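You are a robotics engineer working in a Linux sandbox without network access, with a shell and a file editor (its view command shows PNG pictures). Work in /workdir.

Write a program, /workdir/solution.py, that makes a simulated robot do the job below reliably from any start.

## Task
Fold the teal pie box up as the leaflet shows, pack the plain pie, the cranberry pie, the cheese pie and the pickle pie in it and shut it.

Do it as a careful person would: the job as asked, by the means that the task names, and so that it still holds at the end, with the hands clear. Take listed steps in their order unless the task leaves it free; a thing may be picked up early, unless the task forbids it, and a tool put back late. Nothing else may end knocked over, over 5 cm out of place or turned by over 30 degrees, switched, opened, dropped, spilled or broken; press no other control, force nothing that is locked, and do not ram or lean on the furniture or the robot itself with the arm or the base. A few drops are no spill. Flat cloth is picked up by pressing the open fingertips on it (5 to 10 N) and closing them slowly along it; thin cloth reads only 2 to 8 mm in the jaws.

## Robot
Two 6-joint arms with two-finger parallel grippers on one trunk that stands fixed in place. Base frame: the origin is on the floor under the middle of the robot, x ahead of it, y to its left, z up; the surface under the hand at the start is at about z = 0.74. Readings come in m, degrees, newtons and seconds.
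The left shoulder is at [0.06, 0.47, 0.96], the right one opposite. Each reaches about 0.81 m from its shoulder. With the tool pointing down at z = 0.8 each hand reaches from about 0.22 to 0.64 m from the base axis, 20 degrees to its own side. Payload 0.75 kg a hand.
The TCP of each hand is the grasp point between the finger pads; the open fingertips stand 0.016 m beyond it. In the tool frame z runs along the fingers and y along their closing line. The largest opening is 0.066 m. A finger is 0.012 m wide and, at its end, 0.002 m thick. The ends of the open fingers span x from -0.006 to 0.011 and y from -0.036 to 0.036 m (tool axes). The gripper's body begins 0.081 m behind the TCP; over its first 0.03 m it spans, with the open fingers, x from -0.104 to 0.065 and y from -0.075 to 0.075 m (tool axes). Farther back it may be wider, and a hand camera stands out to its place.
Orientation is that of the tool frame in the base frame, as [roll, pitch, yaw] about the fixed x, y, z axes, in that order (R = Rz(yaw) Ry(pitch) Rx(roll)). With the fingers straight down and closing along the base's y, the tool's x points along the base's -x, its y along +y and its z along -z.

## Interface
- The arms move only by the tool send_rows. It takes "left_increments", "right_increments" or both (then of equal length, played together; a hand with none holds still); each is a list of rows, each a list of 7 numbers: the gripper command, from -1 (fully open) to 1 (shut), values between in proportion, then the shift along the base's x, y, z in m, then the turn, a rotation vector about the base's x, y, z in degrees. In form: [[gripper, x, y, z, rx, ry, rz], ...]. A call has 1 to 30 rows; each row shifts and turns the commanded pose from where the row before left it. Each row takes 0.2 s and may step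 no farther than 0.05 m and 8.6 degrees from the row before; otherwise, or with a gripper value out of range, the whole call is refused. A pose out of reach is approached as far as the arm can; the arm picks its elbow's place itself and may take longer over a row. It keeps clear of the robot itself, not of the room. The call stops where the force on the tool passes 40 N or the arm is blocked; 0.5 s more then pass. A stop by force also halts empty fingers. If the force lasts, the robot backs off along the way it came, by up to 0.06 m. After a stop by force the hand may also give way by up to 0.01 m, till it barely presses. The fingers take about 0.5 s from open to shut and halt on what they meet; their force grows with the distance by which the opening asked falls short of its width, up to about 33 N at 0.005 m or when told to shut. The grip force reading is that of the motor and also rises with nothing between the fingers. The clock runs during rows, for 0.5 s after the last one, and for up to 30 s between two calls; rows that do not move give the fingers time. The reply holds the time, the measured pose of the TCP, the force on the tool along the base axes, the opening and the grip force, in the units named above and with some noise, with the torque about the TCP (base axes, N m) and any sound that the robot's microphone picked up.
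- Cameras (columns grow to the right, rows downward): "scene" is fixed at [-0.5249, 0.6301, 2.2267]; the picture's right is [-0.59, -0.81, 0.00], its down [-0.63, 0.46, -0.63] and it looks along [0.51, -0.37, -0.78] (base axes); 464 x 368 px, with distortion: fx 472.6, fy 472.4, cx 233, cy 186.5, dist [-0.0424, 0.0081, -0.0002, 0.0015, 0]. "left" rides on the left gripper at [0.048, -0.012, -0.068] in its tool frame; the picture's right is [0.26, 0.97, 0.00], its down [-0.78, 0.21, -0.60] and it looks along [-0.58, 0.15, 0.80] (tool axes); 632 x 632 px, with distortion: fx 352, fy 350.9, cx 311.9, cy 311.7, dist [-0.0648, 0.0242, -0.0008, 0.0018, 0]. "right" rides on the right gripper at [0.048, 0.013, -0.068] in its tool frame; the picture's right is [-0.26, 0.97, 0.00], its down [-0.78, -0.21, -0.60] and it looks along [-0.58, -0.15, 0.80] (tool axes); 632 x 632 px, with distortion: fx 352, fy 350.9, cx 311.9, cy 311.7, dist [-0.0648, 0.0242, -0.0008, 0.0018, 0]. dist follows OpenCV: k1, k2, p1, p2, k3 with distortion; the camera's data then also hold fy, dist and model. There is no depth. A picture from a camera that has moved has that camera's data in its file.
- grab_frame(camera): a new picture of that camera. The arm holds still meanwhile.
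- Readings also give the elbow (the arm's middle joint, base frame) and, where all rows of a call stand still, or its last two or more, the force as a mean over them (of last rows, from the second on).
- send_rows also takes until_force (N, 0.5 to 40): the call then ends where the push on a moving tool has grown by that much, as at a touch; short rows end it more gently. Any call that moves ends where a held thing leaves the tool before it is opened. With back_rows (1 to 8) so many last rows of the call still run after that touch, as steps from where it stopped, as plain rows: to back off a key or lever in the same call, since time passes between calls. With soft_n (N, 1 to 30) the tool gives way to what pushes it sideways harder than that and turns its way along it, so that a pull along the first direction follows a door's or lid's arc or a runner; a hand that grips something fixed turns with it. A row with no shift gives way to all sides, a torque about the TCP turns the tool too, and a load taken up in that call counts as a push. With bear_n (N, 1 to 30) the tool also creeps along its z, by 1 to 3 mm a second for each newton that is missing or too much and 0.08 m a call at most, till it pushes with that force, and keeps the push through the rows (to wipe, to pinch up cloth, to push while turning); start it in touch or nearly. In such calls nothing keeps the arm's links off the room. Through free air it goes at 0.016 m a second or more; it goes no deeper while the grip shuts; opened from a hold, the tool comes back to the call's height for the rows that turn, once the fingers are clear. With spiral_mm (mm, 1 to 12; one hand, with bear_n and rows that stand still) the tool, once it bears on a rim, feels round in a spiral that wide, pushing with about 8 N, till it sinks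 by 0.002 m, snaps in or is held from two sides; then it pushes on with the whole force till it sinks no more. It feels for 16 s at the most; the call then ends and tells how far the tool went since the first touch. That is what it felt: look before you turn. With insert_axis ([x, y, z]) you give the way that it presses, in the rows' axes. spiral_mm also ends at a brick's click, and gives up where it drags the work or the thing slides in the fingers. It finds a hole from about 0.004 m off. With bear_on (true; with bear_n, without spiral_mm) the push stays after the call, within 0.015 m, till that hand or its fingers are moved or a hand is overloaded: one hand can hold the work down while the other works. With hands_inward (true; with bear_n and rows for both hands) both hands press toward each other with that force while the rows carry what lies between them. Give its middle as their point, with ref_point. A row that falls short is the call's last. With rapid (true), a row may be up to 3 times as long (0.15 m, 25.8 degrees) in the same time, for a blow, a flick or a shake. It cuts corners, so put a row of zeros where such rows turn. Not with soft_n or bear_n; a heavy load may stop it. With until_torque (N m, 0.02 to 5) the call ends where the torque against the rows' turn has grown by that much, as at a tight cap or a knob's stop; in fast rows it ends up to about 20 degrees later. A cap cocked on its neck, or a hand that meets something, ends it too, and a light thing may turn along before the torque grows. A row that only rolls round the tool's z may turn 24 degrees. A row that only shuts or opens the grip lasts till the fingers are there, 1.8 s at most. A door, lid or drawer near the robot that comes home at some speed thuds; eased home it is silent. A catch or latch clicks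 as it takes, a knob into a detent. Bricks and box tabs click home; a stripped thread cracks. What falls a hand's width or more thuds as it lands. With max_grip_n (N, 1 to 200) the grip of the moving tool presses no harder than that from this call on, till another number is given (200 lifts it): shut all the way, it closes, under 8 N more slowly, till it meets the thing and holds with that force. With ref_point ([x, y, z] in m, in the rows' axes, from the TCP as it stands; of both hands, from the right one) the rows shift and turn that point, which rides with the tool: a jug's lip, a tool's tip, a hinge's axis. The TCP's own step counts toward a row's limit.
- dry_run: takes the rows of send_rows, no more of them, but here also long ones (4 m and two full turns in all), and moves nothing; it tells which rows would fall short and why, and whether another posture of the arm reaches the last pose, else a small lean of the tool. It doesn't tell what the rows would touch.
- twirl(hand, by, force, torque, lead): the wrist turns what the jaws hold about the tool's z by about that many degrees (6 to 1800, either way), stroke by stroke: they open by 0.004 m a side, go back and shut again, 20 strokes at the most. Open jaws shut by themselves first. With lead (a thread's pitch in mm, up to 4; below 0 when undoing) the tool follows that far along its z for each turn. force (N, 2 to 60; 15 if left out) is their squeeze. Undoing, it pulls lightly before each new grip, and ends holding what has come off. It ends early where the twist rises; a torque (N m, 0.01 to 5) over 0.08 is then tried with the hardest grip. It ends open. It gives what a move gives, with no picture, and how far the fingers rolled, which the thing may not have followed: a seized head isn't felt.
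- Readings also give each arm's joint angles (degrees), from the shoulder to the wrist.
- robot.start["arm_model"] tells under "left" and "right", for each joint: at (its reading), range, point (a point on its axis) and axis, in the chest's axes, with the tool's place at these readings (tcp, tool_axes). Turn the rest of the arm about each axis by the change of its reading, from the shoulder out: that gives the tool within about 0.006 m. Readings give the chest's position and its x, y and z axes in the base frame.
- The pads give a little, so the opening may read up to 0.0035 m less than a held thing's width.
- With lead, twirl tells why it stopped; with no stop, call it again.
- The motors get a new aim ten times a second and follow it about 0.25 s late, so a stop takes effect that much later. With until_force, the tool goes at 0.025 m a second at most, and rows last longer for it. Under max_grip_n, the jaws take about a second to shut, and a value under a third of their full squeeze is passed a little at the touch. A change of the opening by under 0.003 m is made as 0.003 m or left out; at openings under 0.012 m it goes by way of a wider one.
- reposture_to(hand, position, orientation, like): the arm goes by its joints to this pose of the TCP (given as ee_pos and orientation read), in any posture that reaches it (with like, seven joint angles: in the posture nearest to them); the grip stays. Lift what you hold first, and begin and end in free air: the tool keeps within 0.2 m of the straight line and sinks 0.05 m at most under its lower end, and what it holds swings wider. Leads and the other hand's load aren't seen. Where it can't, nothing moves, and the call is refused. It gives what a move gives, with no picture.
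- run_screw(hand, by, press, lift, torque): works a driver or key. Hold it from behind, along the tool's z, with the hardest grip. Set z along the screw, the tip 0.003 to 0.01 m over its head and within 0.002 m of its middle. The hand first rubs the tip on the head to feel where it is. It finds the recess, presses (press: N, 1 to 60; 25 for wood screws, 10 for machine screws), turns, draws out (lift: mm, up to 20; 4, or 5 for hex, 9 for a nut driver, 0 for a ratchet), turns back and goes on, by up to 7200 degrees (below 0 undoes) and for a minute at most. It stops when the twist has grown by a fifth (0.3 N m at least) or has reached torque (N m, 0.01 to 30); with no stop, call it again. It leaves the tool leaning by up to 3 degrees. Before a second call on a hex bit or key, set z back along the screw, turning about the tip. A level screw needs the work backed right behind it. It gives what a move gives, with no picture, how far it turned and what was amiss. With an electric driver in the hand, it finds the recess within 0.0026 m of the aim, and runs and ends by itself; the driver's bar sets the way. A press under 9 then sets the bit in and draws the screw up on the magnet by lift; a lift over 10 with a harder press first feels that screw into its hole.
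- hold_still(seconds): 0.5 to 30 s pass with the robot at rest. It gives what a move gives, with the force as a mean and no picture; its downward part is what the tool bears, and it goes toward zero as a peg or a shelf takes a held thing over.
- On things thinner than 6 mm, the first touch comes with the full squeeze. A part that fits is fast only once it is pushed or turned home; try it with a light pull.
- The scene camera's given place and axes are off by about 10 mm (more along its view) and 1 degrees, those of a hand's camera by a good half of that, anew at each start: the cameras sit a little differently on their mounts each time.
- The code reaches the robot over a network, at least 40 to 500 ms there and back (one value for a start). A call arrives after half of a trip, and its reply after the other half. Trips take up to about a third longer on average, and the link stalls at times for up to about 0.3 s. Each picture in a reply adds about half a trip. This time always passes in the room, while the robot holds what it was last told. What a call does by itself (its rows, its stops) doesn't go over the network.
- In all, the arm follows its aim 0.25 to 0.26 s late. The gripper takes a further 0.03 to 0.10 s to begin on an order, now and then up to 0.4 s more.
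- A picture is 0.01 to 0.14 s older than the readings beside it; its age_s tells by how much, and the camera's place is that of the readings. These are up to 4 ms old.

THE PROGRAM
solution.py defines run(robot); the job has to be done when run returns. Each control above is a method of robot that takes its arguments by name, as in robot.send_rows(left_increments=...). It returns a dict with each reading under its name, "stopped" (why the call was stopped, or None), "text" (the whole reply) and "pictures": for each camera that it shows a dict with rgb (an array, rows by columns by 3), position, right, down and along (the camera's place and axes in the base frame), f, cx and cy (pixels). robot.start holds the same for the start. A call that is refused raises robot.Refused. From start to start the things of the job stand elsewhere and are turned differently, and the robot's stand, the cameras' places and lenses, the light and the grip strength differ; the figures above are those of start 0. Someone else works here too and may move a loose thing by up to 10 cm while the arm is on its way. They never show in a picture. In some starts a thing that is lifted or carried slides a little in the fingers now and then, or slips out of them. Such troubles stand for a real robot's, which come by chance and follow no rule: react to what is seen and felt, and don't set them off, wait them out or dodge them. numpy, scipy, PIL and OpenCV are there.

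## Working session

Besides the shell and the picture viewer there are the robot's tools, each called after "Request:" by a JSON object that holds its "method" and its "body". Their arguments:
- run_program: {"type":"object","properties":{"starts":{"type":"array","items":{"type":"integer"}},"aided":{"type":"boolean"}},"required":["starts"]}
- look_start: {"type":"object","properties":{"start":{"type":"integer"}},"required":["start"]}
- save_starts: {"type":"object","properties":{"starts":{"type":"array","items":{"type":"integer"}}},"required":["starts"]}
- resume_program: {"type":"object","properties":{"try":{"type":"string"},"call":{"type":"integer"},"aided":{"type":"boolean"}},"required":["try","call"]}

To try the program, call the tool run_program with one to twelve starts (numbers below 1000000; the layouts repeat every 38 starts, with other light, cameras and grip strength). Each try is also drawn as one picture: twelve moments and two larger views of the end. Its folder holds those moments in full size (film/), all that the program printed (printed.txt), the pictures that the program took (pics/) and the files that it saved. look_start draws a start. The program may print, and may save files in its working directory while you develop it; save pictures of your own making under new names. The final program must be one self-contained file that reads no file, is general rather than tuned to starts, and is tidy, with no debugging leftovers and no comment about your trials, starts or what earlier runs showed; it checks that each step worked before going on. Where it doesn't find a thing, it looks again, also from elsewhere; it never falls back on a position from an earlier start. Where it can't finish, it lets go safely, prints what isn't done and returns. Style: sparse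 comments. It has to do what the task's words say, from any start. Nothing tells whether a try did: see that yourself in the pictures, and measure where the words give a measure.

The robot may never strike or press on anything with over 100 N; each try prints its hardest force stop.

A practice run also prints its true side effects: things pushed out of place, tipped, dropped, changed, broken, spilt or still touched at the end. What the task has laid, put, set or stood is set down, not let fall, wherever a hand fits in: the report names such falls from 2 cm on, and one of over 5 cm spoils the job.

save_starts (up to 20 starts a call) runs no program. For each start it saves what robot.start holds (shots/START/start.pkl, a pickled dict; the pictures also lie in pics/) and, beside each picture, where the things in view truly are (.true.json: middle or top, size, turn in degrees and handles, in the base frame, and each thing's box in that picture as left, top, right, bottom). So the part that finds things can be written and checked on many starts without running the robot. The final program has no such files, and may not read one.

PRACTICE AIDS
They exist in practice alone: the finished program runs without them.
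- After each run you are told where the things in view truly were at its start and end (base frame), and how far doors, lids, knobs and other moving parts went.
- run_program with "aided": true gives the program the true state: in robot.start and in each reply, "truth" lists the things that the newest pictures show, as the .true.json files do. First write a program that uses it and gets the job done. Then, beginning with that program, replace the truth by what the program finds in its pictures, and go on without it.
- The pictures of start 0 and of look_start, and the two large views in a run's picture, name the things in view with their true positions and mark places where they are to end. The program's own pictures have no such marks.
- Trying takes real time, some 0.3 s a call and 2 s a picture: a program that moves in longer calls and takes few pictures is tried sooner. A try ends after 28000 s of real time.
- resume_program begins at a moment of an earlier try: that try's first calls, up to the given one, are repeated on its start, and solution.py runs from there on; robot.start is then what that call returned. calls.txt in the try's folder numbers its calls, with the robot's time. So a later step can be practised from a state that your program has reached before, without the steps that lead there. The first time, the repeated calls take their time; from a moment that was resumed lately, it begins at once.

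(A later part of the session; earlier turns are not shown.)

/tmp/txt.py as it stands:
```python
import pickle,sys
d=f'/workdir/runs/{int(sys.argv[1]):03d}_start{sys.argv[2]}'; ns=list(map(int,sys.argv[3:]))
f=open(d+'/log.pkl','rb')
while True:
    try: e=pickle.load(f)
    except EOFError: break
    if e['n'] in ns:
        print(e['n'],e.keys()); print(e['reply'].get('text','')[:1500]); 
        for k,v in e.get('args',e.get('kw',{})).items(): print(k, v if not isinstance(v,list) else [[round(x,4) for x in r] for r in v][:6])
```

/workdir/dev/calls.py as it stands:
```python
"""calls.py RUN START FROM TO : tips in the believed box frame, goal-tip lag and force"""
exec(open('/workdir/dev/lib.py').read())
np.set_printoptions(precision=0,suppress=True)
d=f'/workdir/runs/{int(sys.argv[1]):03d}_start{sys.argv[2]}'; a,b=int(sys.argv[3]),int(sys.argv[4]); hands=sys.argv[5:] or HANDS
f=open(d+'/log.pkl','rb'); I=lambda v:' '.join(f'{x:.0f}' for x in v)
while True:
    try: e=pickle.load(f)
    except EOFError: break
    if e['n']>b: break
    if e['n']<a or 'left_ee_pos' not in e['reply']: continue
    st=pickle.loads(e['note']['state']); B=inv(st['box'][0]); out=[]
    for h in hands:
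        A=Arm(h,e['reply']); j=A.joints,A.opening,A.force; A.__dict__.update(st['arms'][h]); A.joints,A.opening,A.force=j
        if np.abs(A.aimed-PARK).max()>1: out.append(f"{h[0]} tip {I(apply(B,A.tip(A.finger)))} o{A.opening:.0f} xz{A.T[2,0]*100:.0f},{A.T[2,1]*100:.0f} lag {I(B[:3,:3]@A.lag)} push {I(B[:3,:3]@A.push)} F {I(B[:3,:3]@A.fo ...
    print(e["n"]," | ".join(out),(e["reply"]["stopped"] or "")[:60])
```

```bash
cd /workdir && ls runs | tail -5 && python3 dev/calls.py 77 37 60 86 && python3 /tmp/txt.py 77 37 73 74 75 76 77
```

```text
077_start32
077_start34
077_start35
077_start36
077_start37
61 l tip 6 47 48 o66 xz-31,0 lag -1 -2 2 push 0 0 0 F 5 -7 -3 
62 l tip -82 58 6 o66 xz-30,0 lag -4 -3 -2 push -4 0 -12 F 7 -3 10 
63 l tip -130 60 48 o66 xz-31,-0 lag -0 -0 1 push 0 0 0 F -1 -0 -4 
64 l tip -52 -16 214 o66 xz7,-10 lag -0 -0 -1 push 0 0 0 F 1 -3 -2 
66 l tip 94 34 71 o44 xz-22,-34 lag -3 -1 0 push 0 0 0 F -6 3 1 
67 l tip 125 52 44 o44 xz-39,-26 lag -2 0 1 push 0 0 0 F -6 4 2 
68 l tip 126 52 44 o44 xz-39,-26 lag -3 0 0 push 0 0 0 F -1 1 -1 | r tip 143 -226 243 o66 xz5,-38 lag -1 -1 -1 push 0 0 0 F -4 -4 -0 
69 l tip 126 51 44 o44 xz-39,-26 lag -3 1 -0 push 0 0 0 F -0 1 -0 | r tip -36 56 52 o66 xz46,0 lag -1 -2 -2 push 0 0 0 F -2 -8 2 
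70 l tip 126 51 45 o44 xz-39,-26 lag -3 1 -0 push 0 0 0 F -1 2 -1 | r tip -38 52 48 o66 xz45,-0 lag 1 1 2 push 0 0 0 F 3 9 -4 
72 l tip 125 52 45 o44 xz-39,-26 lag -3 1 -0 push 0 0 0 F 1 -1 -0 | r tip -37 52 6 o66 xz45,-0 lag 0 2 -1 push 0 0 -22 F 1 -2 22 
74 l tip 146 56 33 o44 xz-39,-26 lag -6 -0 -31 push 0 0 -3 F 1 0 2 | r tip -36 50 6 o66 xz45,0 lag 0 2 -1 push 0 0 -22 F 2 1 25 
75 l tip 143 58 25 o44 xz-38,-27 lag 11 20 53 push 0 0 0 F 1 -0 2 | r tip -36 50 6 o66 xz45,0 lag -0 -0 -0 push 0 0 -22 F 1 -1 26 
76 l tip 142 58 22 o44 xz-37,-27 lag 9 21 47 push 0 0 0 F -3 2 2 | r tip -36 50 6 o66 xz45,0 lag 0 0 0 push 0 0 -22 F 1 -0 26 
77 l tip 143 59 19 o44 xz-37,-27 lag 8 21 47 push 0 0 0 F -3 1 1 | r tip -36 50 6 o66 xz45,0 lag -0 0 0 push 0 0 -22 F 1 -0 27 
78 l tip 141 62 3 o43 xz-36,-27 lag 1 -3 16 push 0 0 0 F -3 1 7 | r tip -39 45 40 o66 xz43,0 lag 3 5 11 push 0 0 0 F 1 1 -3 
79 r tip -39 45 41 o66 xz43,0 lag 3 5 10 push 0 0 0 F 0 4 -0 
80 r tip -39 45 41 o66 xz43,0 lag 3 5 10 push 0 0 0 F 2 4 -0 
81 r tip -39 45 41 o66 xz43,0 lag 3 6 10 push 0 0 0 F 1 3 -0 
82 r tip -39 45 41 o66 xz43,0 lag 3 6 10 push 0 0 0 F 1 4 -1 
83 r tip 144 -285 256 o66 xz-7,-36 lag 2 5 10 push 0 0 0 F 4 2 0 
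84  
85  
73 dict_keys(['name', 'kw', 'reply', 'n', 'tag', 'note'])
taken
camera left
74 dict_keys(['name', 'kw', 'reply', 'n', 'tag', 'note'])
clock: 208.7
left_ee_pos: [0.4832, 0.0954, 0.7918]
left_orientation: [-163.6, 20.8, 101.5]
left_force: [0.8, 0.0, 1.5]
left_moment: [0.11, 0.07, -0.1]
left_grip_width: 0.044
left_finger_force: 0.0
left_joint angles: [32.5, 53.5, 0.0, 60.1, 28.6, 67.1, -60.5]
left_elbow: [0.2931, 0.321, 1.0911]
right_ee_pos: [0.3115, 0.0964, 0.7558]
right_orientation: [175.8, -26.9, 48.7]
right_force: [2.0, 0.5, 25.1]
right_moment: [0.07, -0.44, 0.08]
right_grip_width: 0.0659
right_finger_force: 0.0
right_joint angles: [70.4, 55.0, 0.0, 65.0, -22.3, 38.3, -142.4]
right_elbow: [0.1539, -0.2059, 1.0831]
right hand out of reach, approached as far as the arm can: row 1 (row 1: the arm would meet the robot's body; short by 0.007 m and 1.0 degrees)
left joints allow a turn about the tool's z of: [110.0, -230.0]
right joints allow a turn about the tool's z of: [0.0, -30.0]
chest position: [-0.0001, 0.0002, 0.9598]
chest axes: [[1.0, 0.0, 0.0002], [0.0, 1.0, -0.0001], [-0.0002, 0.0001, 1.0]]
left_increments [[-0.3333, -0.0047, 0.0017, -0.0148, 0.5262, 1.1073, -0.0814], [-0.3333, -0.0008, -0.0003, -0.0033, -0.005, 0.0052, -0.0724], [-0.3333, -0.0008, -0.0003, -0.0033, -0.005, 0.0052, -0.0724], [-0.3333, -0.0006, -0.0001, -0.0033, -0.0051, 0.0052, -0.0428], [-0.3333, -0.0005, 0.0001, -0.0033, -0.0051, 0.0052, -0.0273], [-0.3333, -0.0005, 0.0001, -0.0033, -0.0051, 0.0052, -0.0271]]
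right_increments [[-1.0, -0.0034, -0.008, -0.0125, -1.6114, 0.879, -0.3664], [-1.0, 0.0, 0.0, 0.0, 0.0, 0.0, 0.0], [-1.0, 0.0, 0.0, 0.0, 0.0, 0.0, 0.0], [-1.0, 0.0, 0.0, 0.0, 0.0, 0.0, 0.0], [-1.0, 0.0, 0.0, 0.0, 0.0, 0.0, 0.0], [-1.0, 0.0, 0.0, 0.0, 0.0, 0.0, 0.0]]
75 dict_keys(['name', 'kw', 'reply', 'n', 'tag', 'note'])
clock: 209.8
left_ee_pos: [0.4807, 0.0971, 0.7835]
left_orientation: [-163.2, 20.3, 101.7]
left_force: [1.1, -0.5, 1.6]
left_moment: [0.01, 0.12, -0.06]
left_grip_width: 0.044
left_finger_force: 0.1
left_joint angles: [32.6, 54.0, 0.0, 60.6, 28.6, 66.6, -60.7]
left_elbow: [0.2939, 0.3201, 1.088]
right_ee_pos: [0.3115, 0.0964, 0.7558]
right_orientation: [175.8, -26.9, 48.8]
right_force: [0.5, -0.9, 25.5]
right_moment: [0.1, -0.45, 0.07]
right_grip_width: 0.0659
right_finger_force: 0.1
right_joint angles: [70.4, 55.0, 0.0, 65.0, -22.3, 38.4, -142.5]
right_elbow: [0.1539, -0.2059, 1.0831]
right hand out of reach, approached as far as the arm can: row 1 (row 1: the arm would meet the robot's body; short by 0.02 m and 3.0 degrees)
left joints allow a turn about the tool's z of: [110.0, -230.0]
right joints allow a turn about the tool's z of: [0.0, -30.0]
chest position: [-0.0002, 0.0001, 0.9598]
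chest axes: [[1.0, 0.0, 0.0002], [0.0, 1.0, -0.0001], [-0.0002, 0.0001, 1.0]]
left_increments [[-0.3333, -0.0019, 0.0009, -0.0085, 0.5071, 0.4338, -0.0478], [-0.3333, -0.0019, 0.0009, -0.0085, 0.5071, 0.4338, -0.0478], [-0.3333, 0.0, -0.0, 0.0, -0.0, -0.0, 0.0], [-0.3333, 0.0, 0.0, -0.0, 0.0, 0.0, 0.0], [-0.3333, 0.0062, 0.0026, 0.0228, -0.7451, -1.3742, 0.1571], [-0.3333, 0.0009, 0.0022, 0.0044, 0.0307, 0.033, 0.0853]]
right_increments [[-1.0, -0.0049, -0.0115, -0.017, -2.2463, 1.2055, -0.51], [-1.0, -0.0049, -0.0115, -0.017, -2.2463, 1.2055, -0.51], [-1.0, 0.0, 0.0, 0.0, 0.0, 0.0, 0.0], [-1.0, 0.0, 0.0, 0.0, 0.0, 0.0, 0.0], [-1.0, 0.0, 0.0, 0.0, 0.0, 0.0, 0.0], [-1.0, 0.0, 0.0, 0.0, 0.0, 0.0, 0.0]]
76 dict_keys(['name', 'kw', 'reply', 'n', 'tag', 'note'])
clock: 210.9
left_ee_pos: [0.48, 0.0977, 0.7806]
left_orientation: [-163.0, 20.1, 101.7]
left_force: [-2.8, 2.6, 1.6]
left_moment: [-0.01, -0.01, 0.06]
left_grip_width: 0.044
left_finger_force: 0.1
left_joint angles: [32.6, 54.3, 0.0, 60.7, 28.6, 66.6, -60.7]
left_elbow: [0.2949, 0.3201, 1.087]
right_ee_pos: [0.3115, 0.0964, 0.7558]
right_orientation: [175.7, -26.8, 48.8]
right_force: [0.9, -0.5, 26.3]
right_moment: [0.08, -0.41, 0.1]
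right_grip_width: 0.0659
right_finger_force: 0.1
right_joint angles: [70.4, 55.0, 0.0, 65.0, -22.3, 38.4, -142.5]
right_elbow: [0.1539, -0.2059, 1.0831]
right hand out of reach, approached as far as the arm can: row 1 (row 1: the arm would meet the robot's body; short by 0.021 m and 3.0 degrees)
left joints allow a turn about the tool's z of: [110.0, -230.0]
right joints allow a turn about the tool's z of: [0.0, -30.0]
chest position: [-0.0002, 0.0001, 0.9598]
chest axes: [[1.0, 0.0, 0.0002], [0.0, 1.0, 0.0], [-0.0002, 0.0, 1.0]]
left_increments [[-0.3333, 0.0017, 0.0006, -0.001, 0.0939, -0.3756, 0.1718], [-0.3333, 0.0017, 0.0006, -0.001, 0.0939, -0.3756, 0.1718], [-0.3333, -0.0, 0.0, -0.0, 0.0, 0.0, 0.0], [-0.3333, 0.0, 0.0, 0.0, 0.0, -0.0, 0.0], [-0.3333, -0.0021, 0.0041, 0.0008, 0.3975, 0.5965, 0.0113], [-0.3333, -0.0003, 0.0029, 0.003, 0.1598, 0.2278, 0.0122]]
right_increments [[-1.0, -0.0049, -0.0115, -0.017, -2.2483, 1.204, -0.5092], [-1.0, -0.0049, -0.0115, -0.017, -2.2483, 1.204, -0.5092], [-1.0, 0.0, 0.0, 0.0, 0.0, 0.0, 0.0], [-1.0, 0.0, 0.0, 0.0, 0.0, 0.0, 0.0], [-1.0, 0.0, 0.0, 0.0, 0.0, 0.0, 0.0], [-1.0, 0.0, 0.0, 0.0, 0.0, 0.0, 0.0]]
77 dict_keys(['name', 'kw', 'reply', 'n', 'tag', 'note'])
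clock: 212.1
left_ee_pos: [0.4805, 0.098, 0.7779]
left_orientation: [-163.2, 20.0, 101.6]
left_force: [-3.3, 1.2, 0.7]
left_moment: [0.0, 0.12, -0.04]
left_grip_width: 0.044
left_finger_force: 0.1
left_joint angles: [32.6, 54.6, 0.0, 60.7, 28.4, 66.3, -60.8]
left_elbow: [0.295, 0.32, 1.0851]
right_ee_pos: [0.3115, 0.0964, 0.7558]
right_orientation: [175.7, -26.8, 48.8]
right_force: [1.3, -0.4, 26.6]
right_moment: [0.03, -0.43, 0.08]
right_grip_width: 0.0659
right_finger_force: 0.1
right_joint angles: [70.4, 55.0, 0.0, 64.9, -22.2, 38.5, -142.5]
right_elbow: [0.1539, -0.2059, 1.0831]
right hand out of reach, approached as far as the arm can: row 1 (row 1: the arm would meet the robot's body; short by 0.021 m and 3.0 degrees)
left joints allow a turn about the tool's z of: [110.0, -230.0]
right joints allow a turn about the tool's z of: [0.0, -30.0]
chest position: [-0.0002, 0.0001, 0.9598]
chest axes: [[1.0, 0.0, 0.0002], [0.0, 1.0, 0.0], [-0.0002, 0.0, 1.0]]
left_increments [[-0.3333, 0.0014, 0.0008, -0.0025, 0.1752, -0.2636, 0.1366], [-0.3333, 0.0014, 0.0008, -0.0025, 0.1752, -0.2636, 0.1366], [-0.3333, -0.0, -0.0, -0.0, 0.0, 0.0, 0.0], [-0.3333, 0.0, 0.0, -0.0, 0.0, 0.0, 0.0], [-0.3333, -0.0021, 0.0041, 0.0008, 0.3946, 0.592, 0.0113], [-0.3333, -0.0003, 0.0029, 0.003, 0.1618, 0.2309, 0.0122]]
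right_increments [[-1.0, -0.0049, -0.0115, -0.017, -2.2434, 1.2062, -0.5101], [-1.0, -0.0049, -0.0115, -0.017, -2.2434, 1.2062, -0.5101], [-1.0, 0.0, 0.0, 0.0, 0.0, 0.0, 0.0], [-1.0, 0.0, 0.0, 0.0, 0.0, 0.0, 0.0], [-1.0, 0.0, 0.0, 0.0, 0.0, 0.0, 0.0], [-1.0, 0.0, 0.0, 0.0, 0.0, 0.0, 0.0]]
```

```bash
cd /workdir && wc -l src/*.py && cat src/38_room.py src/40_rig.py src/90_job.py
```

```text
   156 src/10_geometry.py
   124 src/20_carton.py
   214 src/30_vision.py
   111 src/35_find.py
   134 src/36_things.py
   117 src/38_room.py
   265 src/40_rig.py
   230 src/50_survey.py
    60 src/55_watch.py
   440 src/60_stroke.py
   305 src/70_fold.py
    75 src/75_lid.py
   101 src/77_pies.py
    95 src/80_close.py
   188 src/90_job.py
  2615 total
# ---------------------------------------------------------------- keeping clear

def chains(hand, Q):
    """The frames of the joints and of the TCP for many sets of joint angles at once."""
    Q = np.atleast_2d(Q)
    T, frames = np.tile(pose(SHOULDER[hand]), (len(Q), 1, 1)), []
    for j, (link, axis) in enumerate(zip(LINKS, JOINT_AXES)):
        a, b = (0, 1) if axis[2] else (2, 0)
        step = np.tile(pose(link), (len(Q), 1, 1))
        step[:, a, a] = step[:, b, b] = cos(Q[:, j])
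        step[:, b, a], step[:, a, b] = sin(Q[:, j]), -sin(Q[:, j])
        T = T @ step
        frames.append(T)
    return np.stack(frames + [T @ pose(Z * FLANGE_TO_TCP)], 1)


def inverses(hand, T):
    """Joint angles for many TCP poses at once."""
    w = T[..., :3, 3] - WRIST_TO_TCP * T[..., :3, 2] - SHOULDER[hand]
    bend = np.degrees(np.arccos(np.clip(((w * w).sum(-1) - UPPER_ARM ** 2 - FOREARM ** 2) / (2 * UPPER_ARM * FOREARM), -1, 1)))
    q1, q3 = atan(w[..., 1], w[..., 0]), bend + atan(59.55, 300)
    q2 = atan(np.hypot(w[..., 0], w[..., 1]), w[..., 2]) - atan(FOREARM * sin(bend), UPPER_ARM + FOREARM * cos(bend)) - atan(59.55, 300)
    forearm = Rotation.from_euler("ZY", np.stack([q1, q2 + q3], -1).reshape(-1, 2), degrees=True).as_matrix()
    W = forearm.reshape(*q1.shape, 3, 3).swapaxes(-1, -2) @ T[..., :3, :3]
    return np.stack([q1, q2, q3, atan(W[..., 1, 2], W[..., 0, 2]), atan(np.hypot(W[..., 0, 2], W[..., 1, 2]), W[..., 2, 2]),
                     atan(W[..., 2, 1], -W[..., 2, 0])], -1)


def poses(p, R):
    T = np.zeros((*np.broadcast_shapes(p.shape[:-1], R.shape[:-2]), 4, 4))
    T[..., :3, :3], T[..., :3, 3], T[..., 3, 3] = R, p, 1
    return T


def ease(Q):
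    """Degrees left before a joint limit, the stretched elbow or the straight wrist."""
    return np.minimum(Q - vec(-175, -104, 24, -150, 15, -170), vec(175, 70, 178, 150, 126, 170) - Q).min(-1)


def finger_hull(depths):
    return np.array([(x, y, TIP_Z - d) for d in depths for x in (-1.7 - 0.362 * d, 7.9 + 0.206 * d)
                     for y in (0, TIP_THICK + 0.425 * min(d, 63))])


HULL, FINE_HULL = finger_hull((0, 5, 11, 17, 24, 32, 41, 51, 63, 78)), finger_hull(np.arange(0, 60, 0.7))


def finger_points(opening, fingers=(-1, 1), hull=HULL):
    """Points on the fingers' edges, in the tool frame."""
    return np.vstack([(hull + Y * opening / 2) * [1, s, 1] for s in fingers])


# frame, centre and radius of the balls that stand for the arm
BALLS = [(1, (0, 0, z), 42) for z in (0, 75, 150, 225, 300)] + [(2, (0, 0, z), 38) for z in (0, 55, 110, 165, 220, 260, 300)] + [
    (6, (0, 0, -165), 36), (6, (0, 0, -128), 38), (6, (-80, 0, -108), 26), (6, (-48, 0, -122), 24), (6, (44, 0, -98), 23),
    (6, (48, 0, -74), 12), (6, (-100, 0, -120), 17)] + [(6, (0, y, -101), 21) for y in (-57, -29, 0, 29, 57)] + [
    (6, (x, y, -86), 5) for x in (-14, 14) for y in (-73, 73)] + [
    (6, (x, y, -88), 5) for x in (-99, -65, 62) for y in (-18, 18)]
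BALL_FRAME, BALL_CENTRE, BALL_RADIUS = (np.array(c) for c in zip(*BALLS))
ON_HAND, BULKY = BALL_FRAME == 6, np.flatnonzero(BALL_RADIUS > 20)[9:]
COARSE = np.r_[3:len(BALLS), len(BALLS) + np.flatnonzero(np.tile(np.isin(TIP_Z - HULL[:, 2], (0, 24, 51, 78)), 2))]


def body(hand, Q, opening):
    """Centres and radii of the balls and finger points for each set of true joint angles."""
    tips = finger_points(opening)
    F = chains(hand, Q)[:, np.r_[BALL_FRAME, [6] * len(tips)]]
    return np.einsum("nkij,kj->nki", F[..., :3, :3], np.vstack([BALL_CENTRE, tips])) + F[..., :3, 3], \
        np.r_[BALL_RADIUS, np.zeros(len(tips))]


def block(T, low, high):
    """An obstacle: a box between two corners in the frame T."""
    low, high = vec(*low), vec(*high)
    return inv(T @ pose((low + high) / 2)), (high - low) / 2


def panel_blocks(carton, skip=()):
    return [block(T, (*outline.min(0), -CARD / 2), (*outline.max(0), CARD / 2))
            for (name, T), outline in zip(carton.frames().items(), OUTLINES) if name not in skip and name[:3] != "tab"] + \
        [pie_block(carton.at(*top)) for top in carton.cargo]


def pie_block(top):
    """An upright cylinder."""
    return pose(Z * PIE_HEIGHT / 2 - top), vec(PIE_RADIUS, PIE_HEIGHT / 2)


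def gap_to_blocks(P, radius, blocks):
    gap = np.full(P.shape[:-1], np.inf)
    for T, half in blocks:
        p = np.abs(apply(T, P))
        d = (p if len(half) == 3 else np.stack([np.hypot(p[..., 0], p[..., 1]), p[..., 2]], -1)) - half
        gap = np.minimum(gap, np.linalg.norm(np.maximum(d, 0), axis=-1) + np.minimum(d.max(-1), 0))
    return gap - radius


def gap_between(P, radius, others, other_radius):
    d2 = (P * P).sum(-1)[..., None] + (others * others).sum(-1) - 2 * P @ others.T
    return (np.sqrt(np.maximum(d2, 0)) - other_radius).min(-1) - radius


PLATFORM = block(np.eye(4), (-400, -700, 0), (177, 700, 840))
TRUNK = block(np.eye(4), (-400, -90, 0), (5, 90, 840))


def headroom(carton):
    """How far what stands up of a carton is from the platform, under which only the flat blank fits."""
    P = carton.outline()
    return P[P[:, 2] > TABLE + 34, 0].min(initial=np.inf) - 172


def gap_to_self(hand, Q, opening):
    """For each set of joint commands, the gap to the platform and the arm's own base, into which the robot will not go."""
    P, radius = body(hand, Q, opening)
    base = np.linalg.norm(P[:, 12:] - SHOULDER[hand], axis=-1) - radius[12:] - 105
    return np.minimum(gap_to_blocks(P[:, 2:], radius[2:], [PLATFORM]).min(1), base.min(1))
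# ---------------------------------------------------------------- the arms

FRICTION, LOAD_FRICTION = vec(0.15, 0.21, 0.26, 0.2, 0.17, 0.18), vec(0, 0.08, 0.065, 0, 0, 0)
SAG = vec(0, 0.146, 0.143, 0.6, 0.4, 0)
STIFFNESS = vec(1.05, 6.0, 4.5, 0.8, 1.4, 0.4)  # N m a degree
MOST_STRAIN = 6.4
NO_FORCE, FULL_FORCE = np.zeros(3), 200.0
ROUND = np.array([(cos(a), sin(a), 0) for a in range(0, 360, 30)])
MASSES = ((1, vec(20, 0, 200), 0.8), (2, vec(0, 0, 120), 0.4), (3, vec(0, 0, 60), 0.4), (4, vec(0, 0, 50), 0.2),
          (5, vec(-10, 0, -10), 0.6))
ARM_SD = np.r_[1.0, 1.0, 1.0, 3.0, 2.2, 3.0, 0.12, 0.2, 0.4, 0.4]


def gravity_torque(hand, q):
    """What the arm's weight puts on joints 2 to 5, in N m."""
    frames = chain(hand, q)
    torque = np.zeros(6)
    for link, centre, mass in MASSES:
        p = apply(frames[link], centre)
        for j in range(1, link + 1):
            r, axis = p - frames[j][:3, 3], frames[j][:3, :3] @ JOINT_AXES[j]
            torque[j] += mass * 9.81e-3 * (r[0] * axis[1] - r[1] * axis[0])
    return torque[1:5]


def lead(hand, q, lean, strain=0.0):
    """How far the command has to be ahead of the joints, given the way (-1 to 1) each one last moved and their strain."""
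    load = np.r_[0, gravity_torque(hand, q), 0]
    return lean * (FRICTION + LOAD_FRICTION * np.abs(load - strain * STIFFNESS)) - SAG * load + strain


def joint_error(errors, torque):
    return errors[:6] + np.r_[0, errors[6:] * torque, 0]


def strain_of(hand, q, point, push):
    """How far the joints yield when a point of the tool gives a push, or as much of it as the first joint can bear."""
    lever = forward(hand, q)[:3, :3] @ point
    strain = jacobian(hand, q).T @ np.r_[push, np.cross(lever, push)] / 1000 / STIFFNESS
    return strain / max(abs(strain[0]) / MOST_STRAIN, 1)


def fingertip(opening, finger=0):
    """The end of a finger's pad (finger 1 or -1) or the point midway between the two (0), in the tool frame."""
    return vec(TIP_X, finger * opening / 2, TIP_Z)


class Arm:
    """One arm: its readings, its command and what is known of its errors. Poses are true ones unless called read."""

    def __init__(self, hand, reply):
        self.hand = hand
        self.errors, self.mount, self.finger, self.braced = np.zeros(10), NOMINAL_MOUNT[hand], 0, False
        self.update(reply)
        self.aimed, self.lean, self.strain, self.grip, self.push = self.joints, np.zeros(6), np.zeros(6), MAX_OPEN, NO_FORCE
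        self.command = self.joints + 0.75 * lead(hand, self.joints, 0)

    def update(self, reply):
        h = self.hand
        self.read = pose(np.asarray(reply[h + "_ee_pos"]) * 1000,
                         Rotation.from_euler("xyz", reply[h + "_orientation"], degrees=True).as_matrix())
        self.joints = inverse(h, self.read, np.delete(reply[h + "_joint angles"], 2) * JOINT_SIGN[h])
        self.opening = reply[h + "_grip_width"] * 1000
        self.force = np.asarray(reply[h + "_force"], float)

    def error_at(self, q):
        return joint_error(self.errors, gravity_torque(self.hand, q))

    def pose_at(self, q):
        return forward(self.hand, q + self.error_at(q))

    def joints_for(self, T, near=None):
        q = inverse(self.hand, T, near)
        return q - self.error_at(q)

    @property
    def T(self):
        return self.pose_at(self.joints)

    @property
    def goal(self):
        return self.pose_at(self.aimed)

    def tip(self, finger=0):
        return apply(self.T, fingertip(self.opening, finger))

    @property
    def lag(self):
        """How far the working fingertip is short of where it was sent."""
        return apply(self.goal - self.T, fingertip(self.grip, self.finger))

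    def cover(self, view, own):
        """Marks what this arm hides in a picture."""
        for finger in (-1, 1):
            view.hide(apply(self.T, finger_points(self.opening, (finger,))), 5 if own else 9)
        if not own:
            centres, radii = body(self.hand, self.joints + self.error_at(self.joints), self.opening)
            for centre, radius in zip(centres[0, :len(BALLS)], radii):
                view.hide(centre + (radius + 4) * ROUND @ view.T[:3, :3].T, 3)

    def give(self, way):
        """How many mm the fingertip yields in a direction for each newton along it."""
        strain = strain_of(self.hand, self.joints, fingertip(self.grip, self.finger), way)
        return 1000 * np.radians(strain @ (strain * STIFFNESS))

    def row(self, q, grip, push):
        """The next row towards joint angles q, leading each joint by its friction, its sag and the push it is to give."""
        strain = strain_of(self.hand, q, fingertip(grip, self.finger), push)
        A = forward(self.hand, self.command)
        self.braced = self.braced and q is self.aimed
        if self.braced:
            self.command = self.command + strain - self.strain
        else:
            self.lean = np.clip(self.lean + (q - self.aimed + 0.25 * (strain - self.strain)) / 0.06, -1, 1)
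            self.command = q + lead(self.hand, q, self.lean, strain)
        self.aimed, self.grip, self.push, self.strain = q, grip, push, strain
        B = forward(self.hand, self.command)
        return [float(v) for v in (np.clip(1 - 2 * grip / MAX_OPEN, -1, 1), *(B[:3, 3] - A[:3, 3]) / 1000,
                                   *rotvec(B[:3, :3] @ A[:3, :3].T))]

    def brace(self, reading):
        """While the tool stands on something: from the next row on it bears down with a given force reading."""
        self.braced = True
        self.strain = self.strain - strain_of(self.hand, self.aimed, fingertip(self.grip), Z * np.clip(self.force[2] - reading, -9, 9))

    def commands(self, Q, pushes, finger=0):
        """What the joints will be told for true joint angles at which the tool gives pushes."""
        point, bias = fingertip(40, finger), lead(self.hand, Q[len(Q) // 2], 0) - self.error_at(Q[len(Q) // 2])
        slack = 1 + LOAD_FRICTION * STIFFNESS
        return np.array([q + bias + (slack * strain_of(self.hand, q, point, push) if push.any() else 0) for q, push in zip(Q, pushes)])

    def recount(self):
        """In free air: takes what is believed of the command from where the joints came to rest."""
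        self.aimed, self.strain, self.braced = self.joints, np.zeros(6), False
        self.command = self.joints + lead(self.hand, self.joints, self.lean)


class Rig:
    """Both arms and the cameras."""

    def __init__(self, robot):
        self.robot = robot
        self.arms = {h: Arm(h, robot.start) for h in HANDS}
        self.heard, self.last_views = "", {}

    def __getitem__(self, hand):
        return self.arms[hand]

    def take(self, reply):
        for arm in self.arms.values():
            arm.update(reply)
        self.heard += " ".join(line for line in reply["text"].splitlines() if "sound" in line or "heard" in line)
        if reply["stopped"]:
            for arm in self.arms.values():
                arm.lean, arm.push = np.zeros(6), NO_FORCE
                arm.recount()
        return reply["stopped"]

    def play(self, tracks, carrying=False, **options):
        """Plays lists of (joint angles, opening, push), one item a row, on one or both arms."""
        for hand, arm in self.arms.items():
            if hand not in tracks and arm.lean.any() and not arm.push.any():
                arm.lean = np.zeros(6)
                tracks = tracks | {hand: [(arm.aimed, arm.grip, NO_FORCE)]}
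        count = max(map(len, tracks.values()))
        tracks = {h: t + t[-1:] * (count - len(t)) for h, t in tracks.items()}
        done = 0
        while done < count:
            rows, items, commands = {h + "_increments": [] for h in tracks}, [], {}
            while done < count and len(items) < 28:
                commands[done] = [arm.command for arm in self.arms.values()]
                steps = [vec(*self[h].row(*t[done])) for h, t in tracks.items()]
                parts = min(int(max(max(np.linalg.norm(r[1:4]) / 0.04, np.linalg.norm(r[4:]) / 8) for r in steps)) + 1, 3)
                for listed, r in zip(rows.values(), steps):
                    listed += [np.r_[r[0], r[1:] / parts].tolist()] * parts
                items, done = items + [done] * parts, done + 1
            reply = self.robot.send_rows(**rows, **options)
            stopped, short = self.take(reply), re.search(r"out of reach.*?row (\d+).*", reply["text"])
            if short and not stopped:
                for arm, command in zip(self.arms.values(), commands[items[int(short[1]) - 1]]):
                    arm.aimed, arm.push, arm.strain, arm.command = arm.joints, NO_FORCE, np.zeros(6), command
                raise Astray(short[0])
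            if stopped and (carrying or "left the tool" not in stopped):
                raise Astray(stopped)
            row = re.search(r"row (\d+)", stopped or "")
            if row:
                done = items[min(max(int(row[1]) - 1, 1), len(items) - 1)] + (len(set(items)) == 1)

    def track(self, hand, stops, grip=None, step=6.0, turn=3.0, start=None):
        """Rows along straight lines through the stops, each a pose or a pose and a push (N)."""
        arm = self[hand]
        grip = arm.grip if grip is None else grip
        q, _, F = start or (arm.aimed, grip, arm.push)
        A, track = arm.pose_at(q) @ pose(Z * TIP_Z), []
        for stop in stops:
            B, G = stop if isinstance(stop, tuple) else (stop, NO_FORCE)
            B = B @ pose(Z * TIP_Z)
            count = int(np.ceil(max(np.linalg.norm((B - A)[:3, 3]) / step, np.linalg.norm(rotvec(B @ inv(A))) / turn,
                                    np.linalg.norm(G - F) / 5, 1e-3)))
            for t in np.arange(1, count + 1) / count:
                q = arm.joints_for(blend(A, B, t) @ pose(-Z * TIP_Z), q)
                track.append((q, grip, F + (G - F) * t))
            A, F = B, G
        return track

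    def swing(self, hand, stations, grip=None, step=4.0):
        """Rows along straight lines in joint space."""
        arm = self[hand]
        grip = arm.grip if grip is None else grip
        a, track = arm.aimed, []
        for b in stations:
            far = np.linalg.norm(forward(hand, b)[:3, 3] - forward(hand, a)[:3, 3])
            turn = np.linalg.norm(rotvec(forward(hand, b) @ inv(forward(hand, a))))
            count = int(np.ceil(max(np.abs((b - a) * [1.3, 1.3, 1, 0.7, 0.8, 0.7]).max(), far / 7, turn * 0.7, 1e-3) / step))
            track += [(a + (b - a) * k / count, grip, NO_FORCE) for k in range(1, count + 1)]
            a = b
        before = track[-2][0] if len(track) > 1 else arm.aimed
        return track[:-1] + [(before + (a - before) * t, grip, NO_FORCE) for t in (0.6, 0.9, 1)]

    def move(self, hand, poses, grip=None, step=6.0, turn=3.0, **options):
        self.play({hand: self.track(hand, poses, grip, step, turn)}, **options)

    def grip(self, hand, opening, rows=2, **options):
        self.play({hand: [(self[hand].aimed, opening, self[hand].push)] * rows}, **options)

    def look(self, camera):
        view = View(self.robot.grab_frame(camera=camera)["pictures"][camera])
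        if camera in HANDS:
            view.T = self[camera].T @ self[camera].mount
        for arm in self.arms.values():
            arm.cover(view, arm.hand == camera)
        self.last_views[camera] = view
        return view


def solve_arms(sightings, mounts, carton):
    """Joint errors, camera mounts and the blank's place that best explain the sightings (hand, joints, pose, covariance)."""
    floor = np.diag(vec(0.4, 0.4, 0.4, 0.07, 0.07, 0.07) ** 2)
    torques = [gravity_torque(h, q) for h, q, _, _ in sightings]
    roots = [np.linalg.cholesky(np.linalg.inv(cov + floor)).T for _, _, _, cov in sightings]

    def parts(x):
        arms = {h: (x[16 * i:16 * i + 10], x[16 * i + 10:16 * i + 16]) for i, h in enumerate(HANDS)}
        return arms, pose(carton.T[:3, 3] + [x[32], x[33], 0], rot(Z * x[34]) @ carton.T[:3, :3])

    def misses(x):
        arms, B = parts(x)
        out = []
        for (h, q, relative, _), torque, root in zip(sightings, torques, roots):
            seen, told = B @ relative, forward(h, q + joint_error(arms[h][0], torque)) @ mounted(h, arms[h][1])
            out.append(root @ np.r_[seen[:3, 3] - told[:3, 3], rotvec(seen[:3, :3] @ told[:3, :3].T)])
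        priors = [np.r_[arms[h][0] / ARM_SD, np.linalg.cholesky(mounts[h][1]).T @ (arms[h][1] - mounts[h][0])] for h in HANDS]
        return np.concatenate(out + priors + [x[32:] / 100])

    x = np.r_[np.zeros(10), mounts["left"][0], np.zeros(10), mounts["right"][0], 0, 0, 0]
    n = 6 * len(sightings)
    for attempt in range(6):
        r = misses(x)
        J = np.stack([(misses(x + 1e-3 * e) - r) / 1e-3 for e in np.eye(len(x))], 1)
        w = np.ones(len(r))
        if attempt > 1:
            w[:n] = np.repeat(1 / (1 + (r[:n].reshape(-1, 6) ** 2).sum(1) / 30), 6)
        x -= np.linalg.solve(J.T @ (J * w[:, None]), J.T @ (w * r))
    arms, B = parts(x)
    return arms, Carton(B[0, 3], B[1, 3], atan(B[1, 0], B[0, 0])), np.linalg.norm(misses(x)[:n].reshape(-1, 6), axis=1)
# ---------------------------------------------------------------- the job

# Places (x, y, yaw) at which the arms get at the carton well.
NEAR_SIDE, FAR_SIDE, MIDDLE = [(430, 70, 28), (440, 10, -28)], [(335, 60, 24), (335, 20, -24)], [(385, 45, -4)]
LID_RANGE = {"back": (0, 95), "lid": (0, 100)}


class Job(Closer):
    def recover(self, doubts):
        """Draws the hands back and finds the carton anew."""
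        for _ in range(3):
            try:
                for hand in sorted(HANDS, key=lambda h: h in self.holding):
                    self.back_off(hand, 45)
                hand = min(HANDS, key=lambda h: np.linalg.norm(SHOULDER[h] - self.box.T[:3, 3]))
                self.park(self.other(hand))
                return self.inspect(hand, doubts, 2)
            except Astray as error:
                last = error
        raise Trouble(last)

    def work(self, what, done, doubts, stroke, tries=8, looks=1):
        """Makes strokes, looking at the result of each, until a step is seen to be done."""
        self.in_vain = []
        for attempt in range(tries + 1):
            before = self.box.angles
            if done(before):
                return
            if attempt == tries:
                raise Trouble(what)
            try:
                hand = stroke(before, attempt)
                self.back_off(hand)
                self.inspect(hand, doubts, looks)
                self.wary = True
            except Astray:
                self.recover(doubts)
                self.wary = False
            gained = sum(abs(self.box.angles[crease] - before[crease]) for crease in doubts) > 5
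            self.in_vain = [] if gained or self.last_way is None else self.in_vain + [self.last_way]

    def edge_height(self, edge):
        return self.box.point(edge.panel, *edge.places[0][0])[2] - TABLE - CARD / 2

    def fold_side(self, s):
        edge, spots = side_edge(s), FAR_SIDE if s * cos(self.box.yaw) > 0 else NEAR_SIDE

        def stroke(angles, attempt):
            angle = angles[edge.crease]
            if angle < 6:
                return self.nip(self.situate(lambda: self.plan_nip(edge, 36, min(16 + attempt / 2, 18)), spots, 1.6))
            peak = 147 if angle < 70 else np.clip(147 + 1.4 * (90 - angle), 150, 158)
            return self.hook(self.situate(lambda: self.plan_hook(edge, peak), spots, 2.2), 30)

        self.work(f"the {edge.crease} wall is not up", lambda a: a[edge.crease] > 84,
                  {edge.crease: (0, 108)} | {ear + SIGN[s]: (-60, 20) for ear in ("fear", "bear")}, stroke, 16)

    def fold_ear(self, ear):
        def stroke(_, attempt):
            self.turn_round()
            return self.sweep(self.situate(lambda: self.plan_ear(ear, min(134 + 4 * attempt, 146)), MIDDLE, 1.45), 8)

        self.work(f"the {ear} ear is not in", lambda a: a[ear] > 68, {ear: (-60, 105)}, stroke)

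    def fold_front(self):
        def stroke(angles, attempt):
            self.fixed = set()
            if angles["front"] < 35 and self.edge_height(front_edge()) < 8:
                return self.prop(self.situate(self.plan_prop, MIDDLE, 1.2))
            if angles["front"] < 35:
                return self.hook(self.situate(lambda: self.plan_hook(front_edge(), 90), MIDDLE, 1.2), 3)
            return self.roll(self.situate(self.plan_roll, MIDDLE, 1.0))

        self.work("the front wall is not locked", lambda a: self.fixed and a["front"] > 80,
                  {"front": (0, 99), "ridge": (0, 99), "inner": (0, 108)}, stroke, 14)

    def raise_lid(self):
        edge = lid_edge("lid", {"back": 11, "flap": 5})

        def stroke(angles, attempt):
            if self.edge_height(edge) < 24:
                return self.nip(self.situate(lambda: self.plan_nip(edge, min(30 + 3 * attempt, 39), 8), MIDDLE, 1.1))
            return self.play_plan(self.situate(lambda: self.plan_raise(min(6 + attempt, 10)), MIDDLE, 1.3), -6, 30)

        self.work("the back wall is not up", lambda a: a["back"] > 33, LID_RANGE | {"flap": (-30, 45)}, stroke)

    def fold_hem(self, panel, enough, bend):
        def stroke(angles, attempt):
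            if angles[panel] < 58 or panel == "flap":
                return self.play_plan(self.situate(lambda: self.plan_bend(panel, bend + 2 * min(attempt, 5)), MIDDLE, 1.4), -6, 3)
            return self.play_plan(self.situate(lambda: self.plan_clamp(panel, min(160 + 2 * attempt, 168)), MIDDLE, 1.6), -3, 10)

        self.work(f"the lid's {panel} is not folded in", lambda a: a[panel] > enough, LID_RANGE | {panel: (-15, 120)}, stroke)

    @property
    def packing_spots(self):
        return [(max(345, self.table_edge + 100), -10, 0)]

    def slots(self):
        shoulder = min(SHOULDER.values(), key=lambda p: np.linalg.norm(p - self.pies[PIES[-1]]))
        return sorted(SLOTS, key=lambda slot: -np.linalg.norm(self.box.at(*slot) - shoulder))

    def stow(self, kind):
        self.box = self.box.holding(apply(inv(self.box.T), self.pies.pop(kind)))

    def plan_packing(self):
        """The dearest of the plans for the pies and for the lid after them; None if one of them has none."""
        box, pies, plans = self.box, dict(self.pies), [self.plan_shut()]
        for kind, slot in zip(PIES, self.slots()):
            if plans[-1]:
                plans.append(self.plan_carry(kind, slot))
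                self.pies[kind] = self.box.at(*slot)
                self.stow(kind)
        self.box, self.pies = box, pies
        return plans[-1] and max(plans, key=lambda plan: plan.cost)

    def pack(self, kind, slot):
        def miss():
            return np.linalg.norm((self.pies[kind] - self.box.at(*slot))[:2])

        for _ in range(6):
            source = self.pies[kind]
            try:
                plan = self.situate(lambda: self.plan_carry(kind, slot), self.packing_spots, np.inf)
                self.carry(plan, kind, slot)
                self.pies[kind], share = fit_pie(self.look(plan.hand), self.pies[kind])
                if share > 0.3 and miss() < 12:
                    return self.stow(kind)
            except Astray:
                self.recover({})
            if not self.seek_pies(list(self.pies), [self.pies[kind], source, self.box.at(*slot), *PIE_SPOTS]):
                break
            if miss() < 12:
                return self.stow(kind)
        raise Trouble(f"the {kind} pie is not packed")

    def pack_pies(self):
        for hand in HANDS:
            self.let_go(hand)
        try:
            self.seek_pies(PIES, [np.mean(list(self.pies.values()), 0), *self.pies.values()])
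            self.situate(self.plan_packing, self.packing_spots, 3.6)
        except Astray:
            self.recover({})
        for kind, slot in zip(PIES, self.slots()):
            self.pack(kind, slot)

    def shut_lid(self):
        self.work("the lid is not shut", lambda a: a["back"] + a["lid"] > 177, {"back": (21, 96), "lid": (0, 99), "flap": (-9, 100)},
                  lambda *_: self.shut(self.situate(self.plan_shut, self.packing_spots, 1.5)), 3, 2)

    def steps(self):
        far = lambda: 1 if cos(self.box.yaw) > 0 else -1
        return [
            ("finding the things", self.survey),
            ("folding up the sides", lambda: [self.fold_side(s * far()) for s in (1, -1)]),
            ("folding in the front ears", lambda: [self.fold_ear("fear" + n) for n in SIGN.values()]),
            ("locking the front wall", self.fold_front),
            ("folding in the back ears", lambda: [self.fold_ear("bear" + n) for n in SIGN.values()]),
            ("raising the back wall", self.raise_lid),
            ("folding the wings", lambda: [self.fold_hem("wing" + n, 89, 124) for n in SIGN.values()]),
            ("folding the flap", lambda: self.fold_hem("flap", 48, 106)),
            ("packing the pies", self.pack_pies),
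            ("shutting the lid", self.shut_lid),
        ]

    def withdraw(self):
        for act in (self.back_off, self.park):
            for hand in sorted(HANDS, key=lambda h: h in self.holding):
                try:
                    act(hand)
                except Trouble as error:
                    print(f"The {hand} hand is not clear: {error}")


def run(robot):
    job = Job(robot)
    steps = job.steps()
    for index, (_, step) in enumerate(steps):
        try:
            step()
        except (Trouble, robot.Refused) as error:
            print(f"Stopped: {error}. Not done: {', '.join(name for name, _ in steps[index:])}.")
            break
    else:
        print("The box is folded, packed and shut.")
    if job.box is not None:
        job.withdraw()
```

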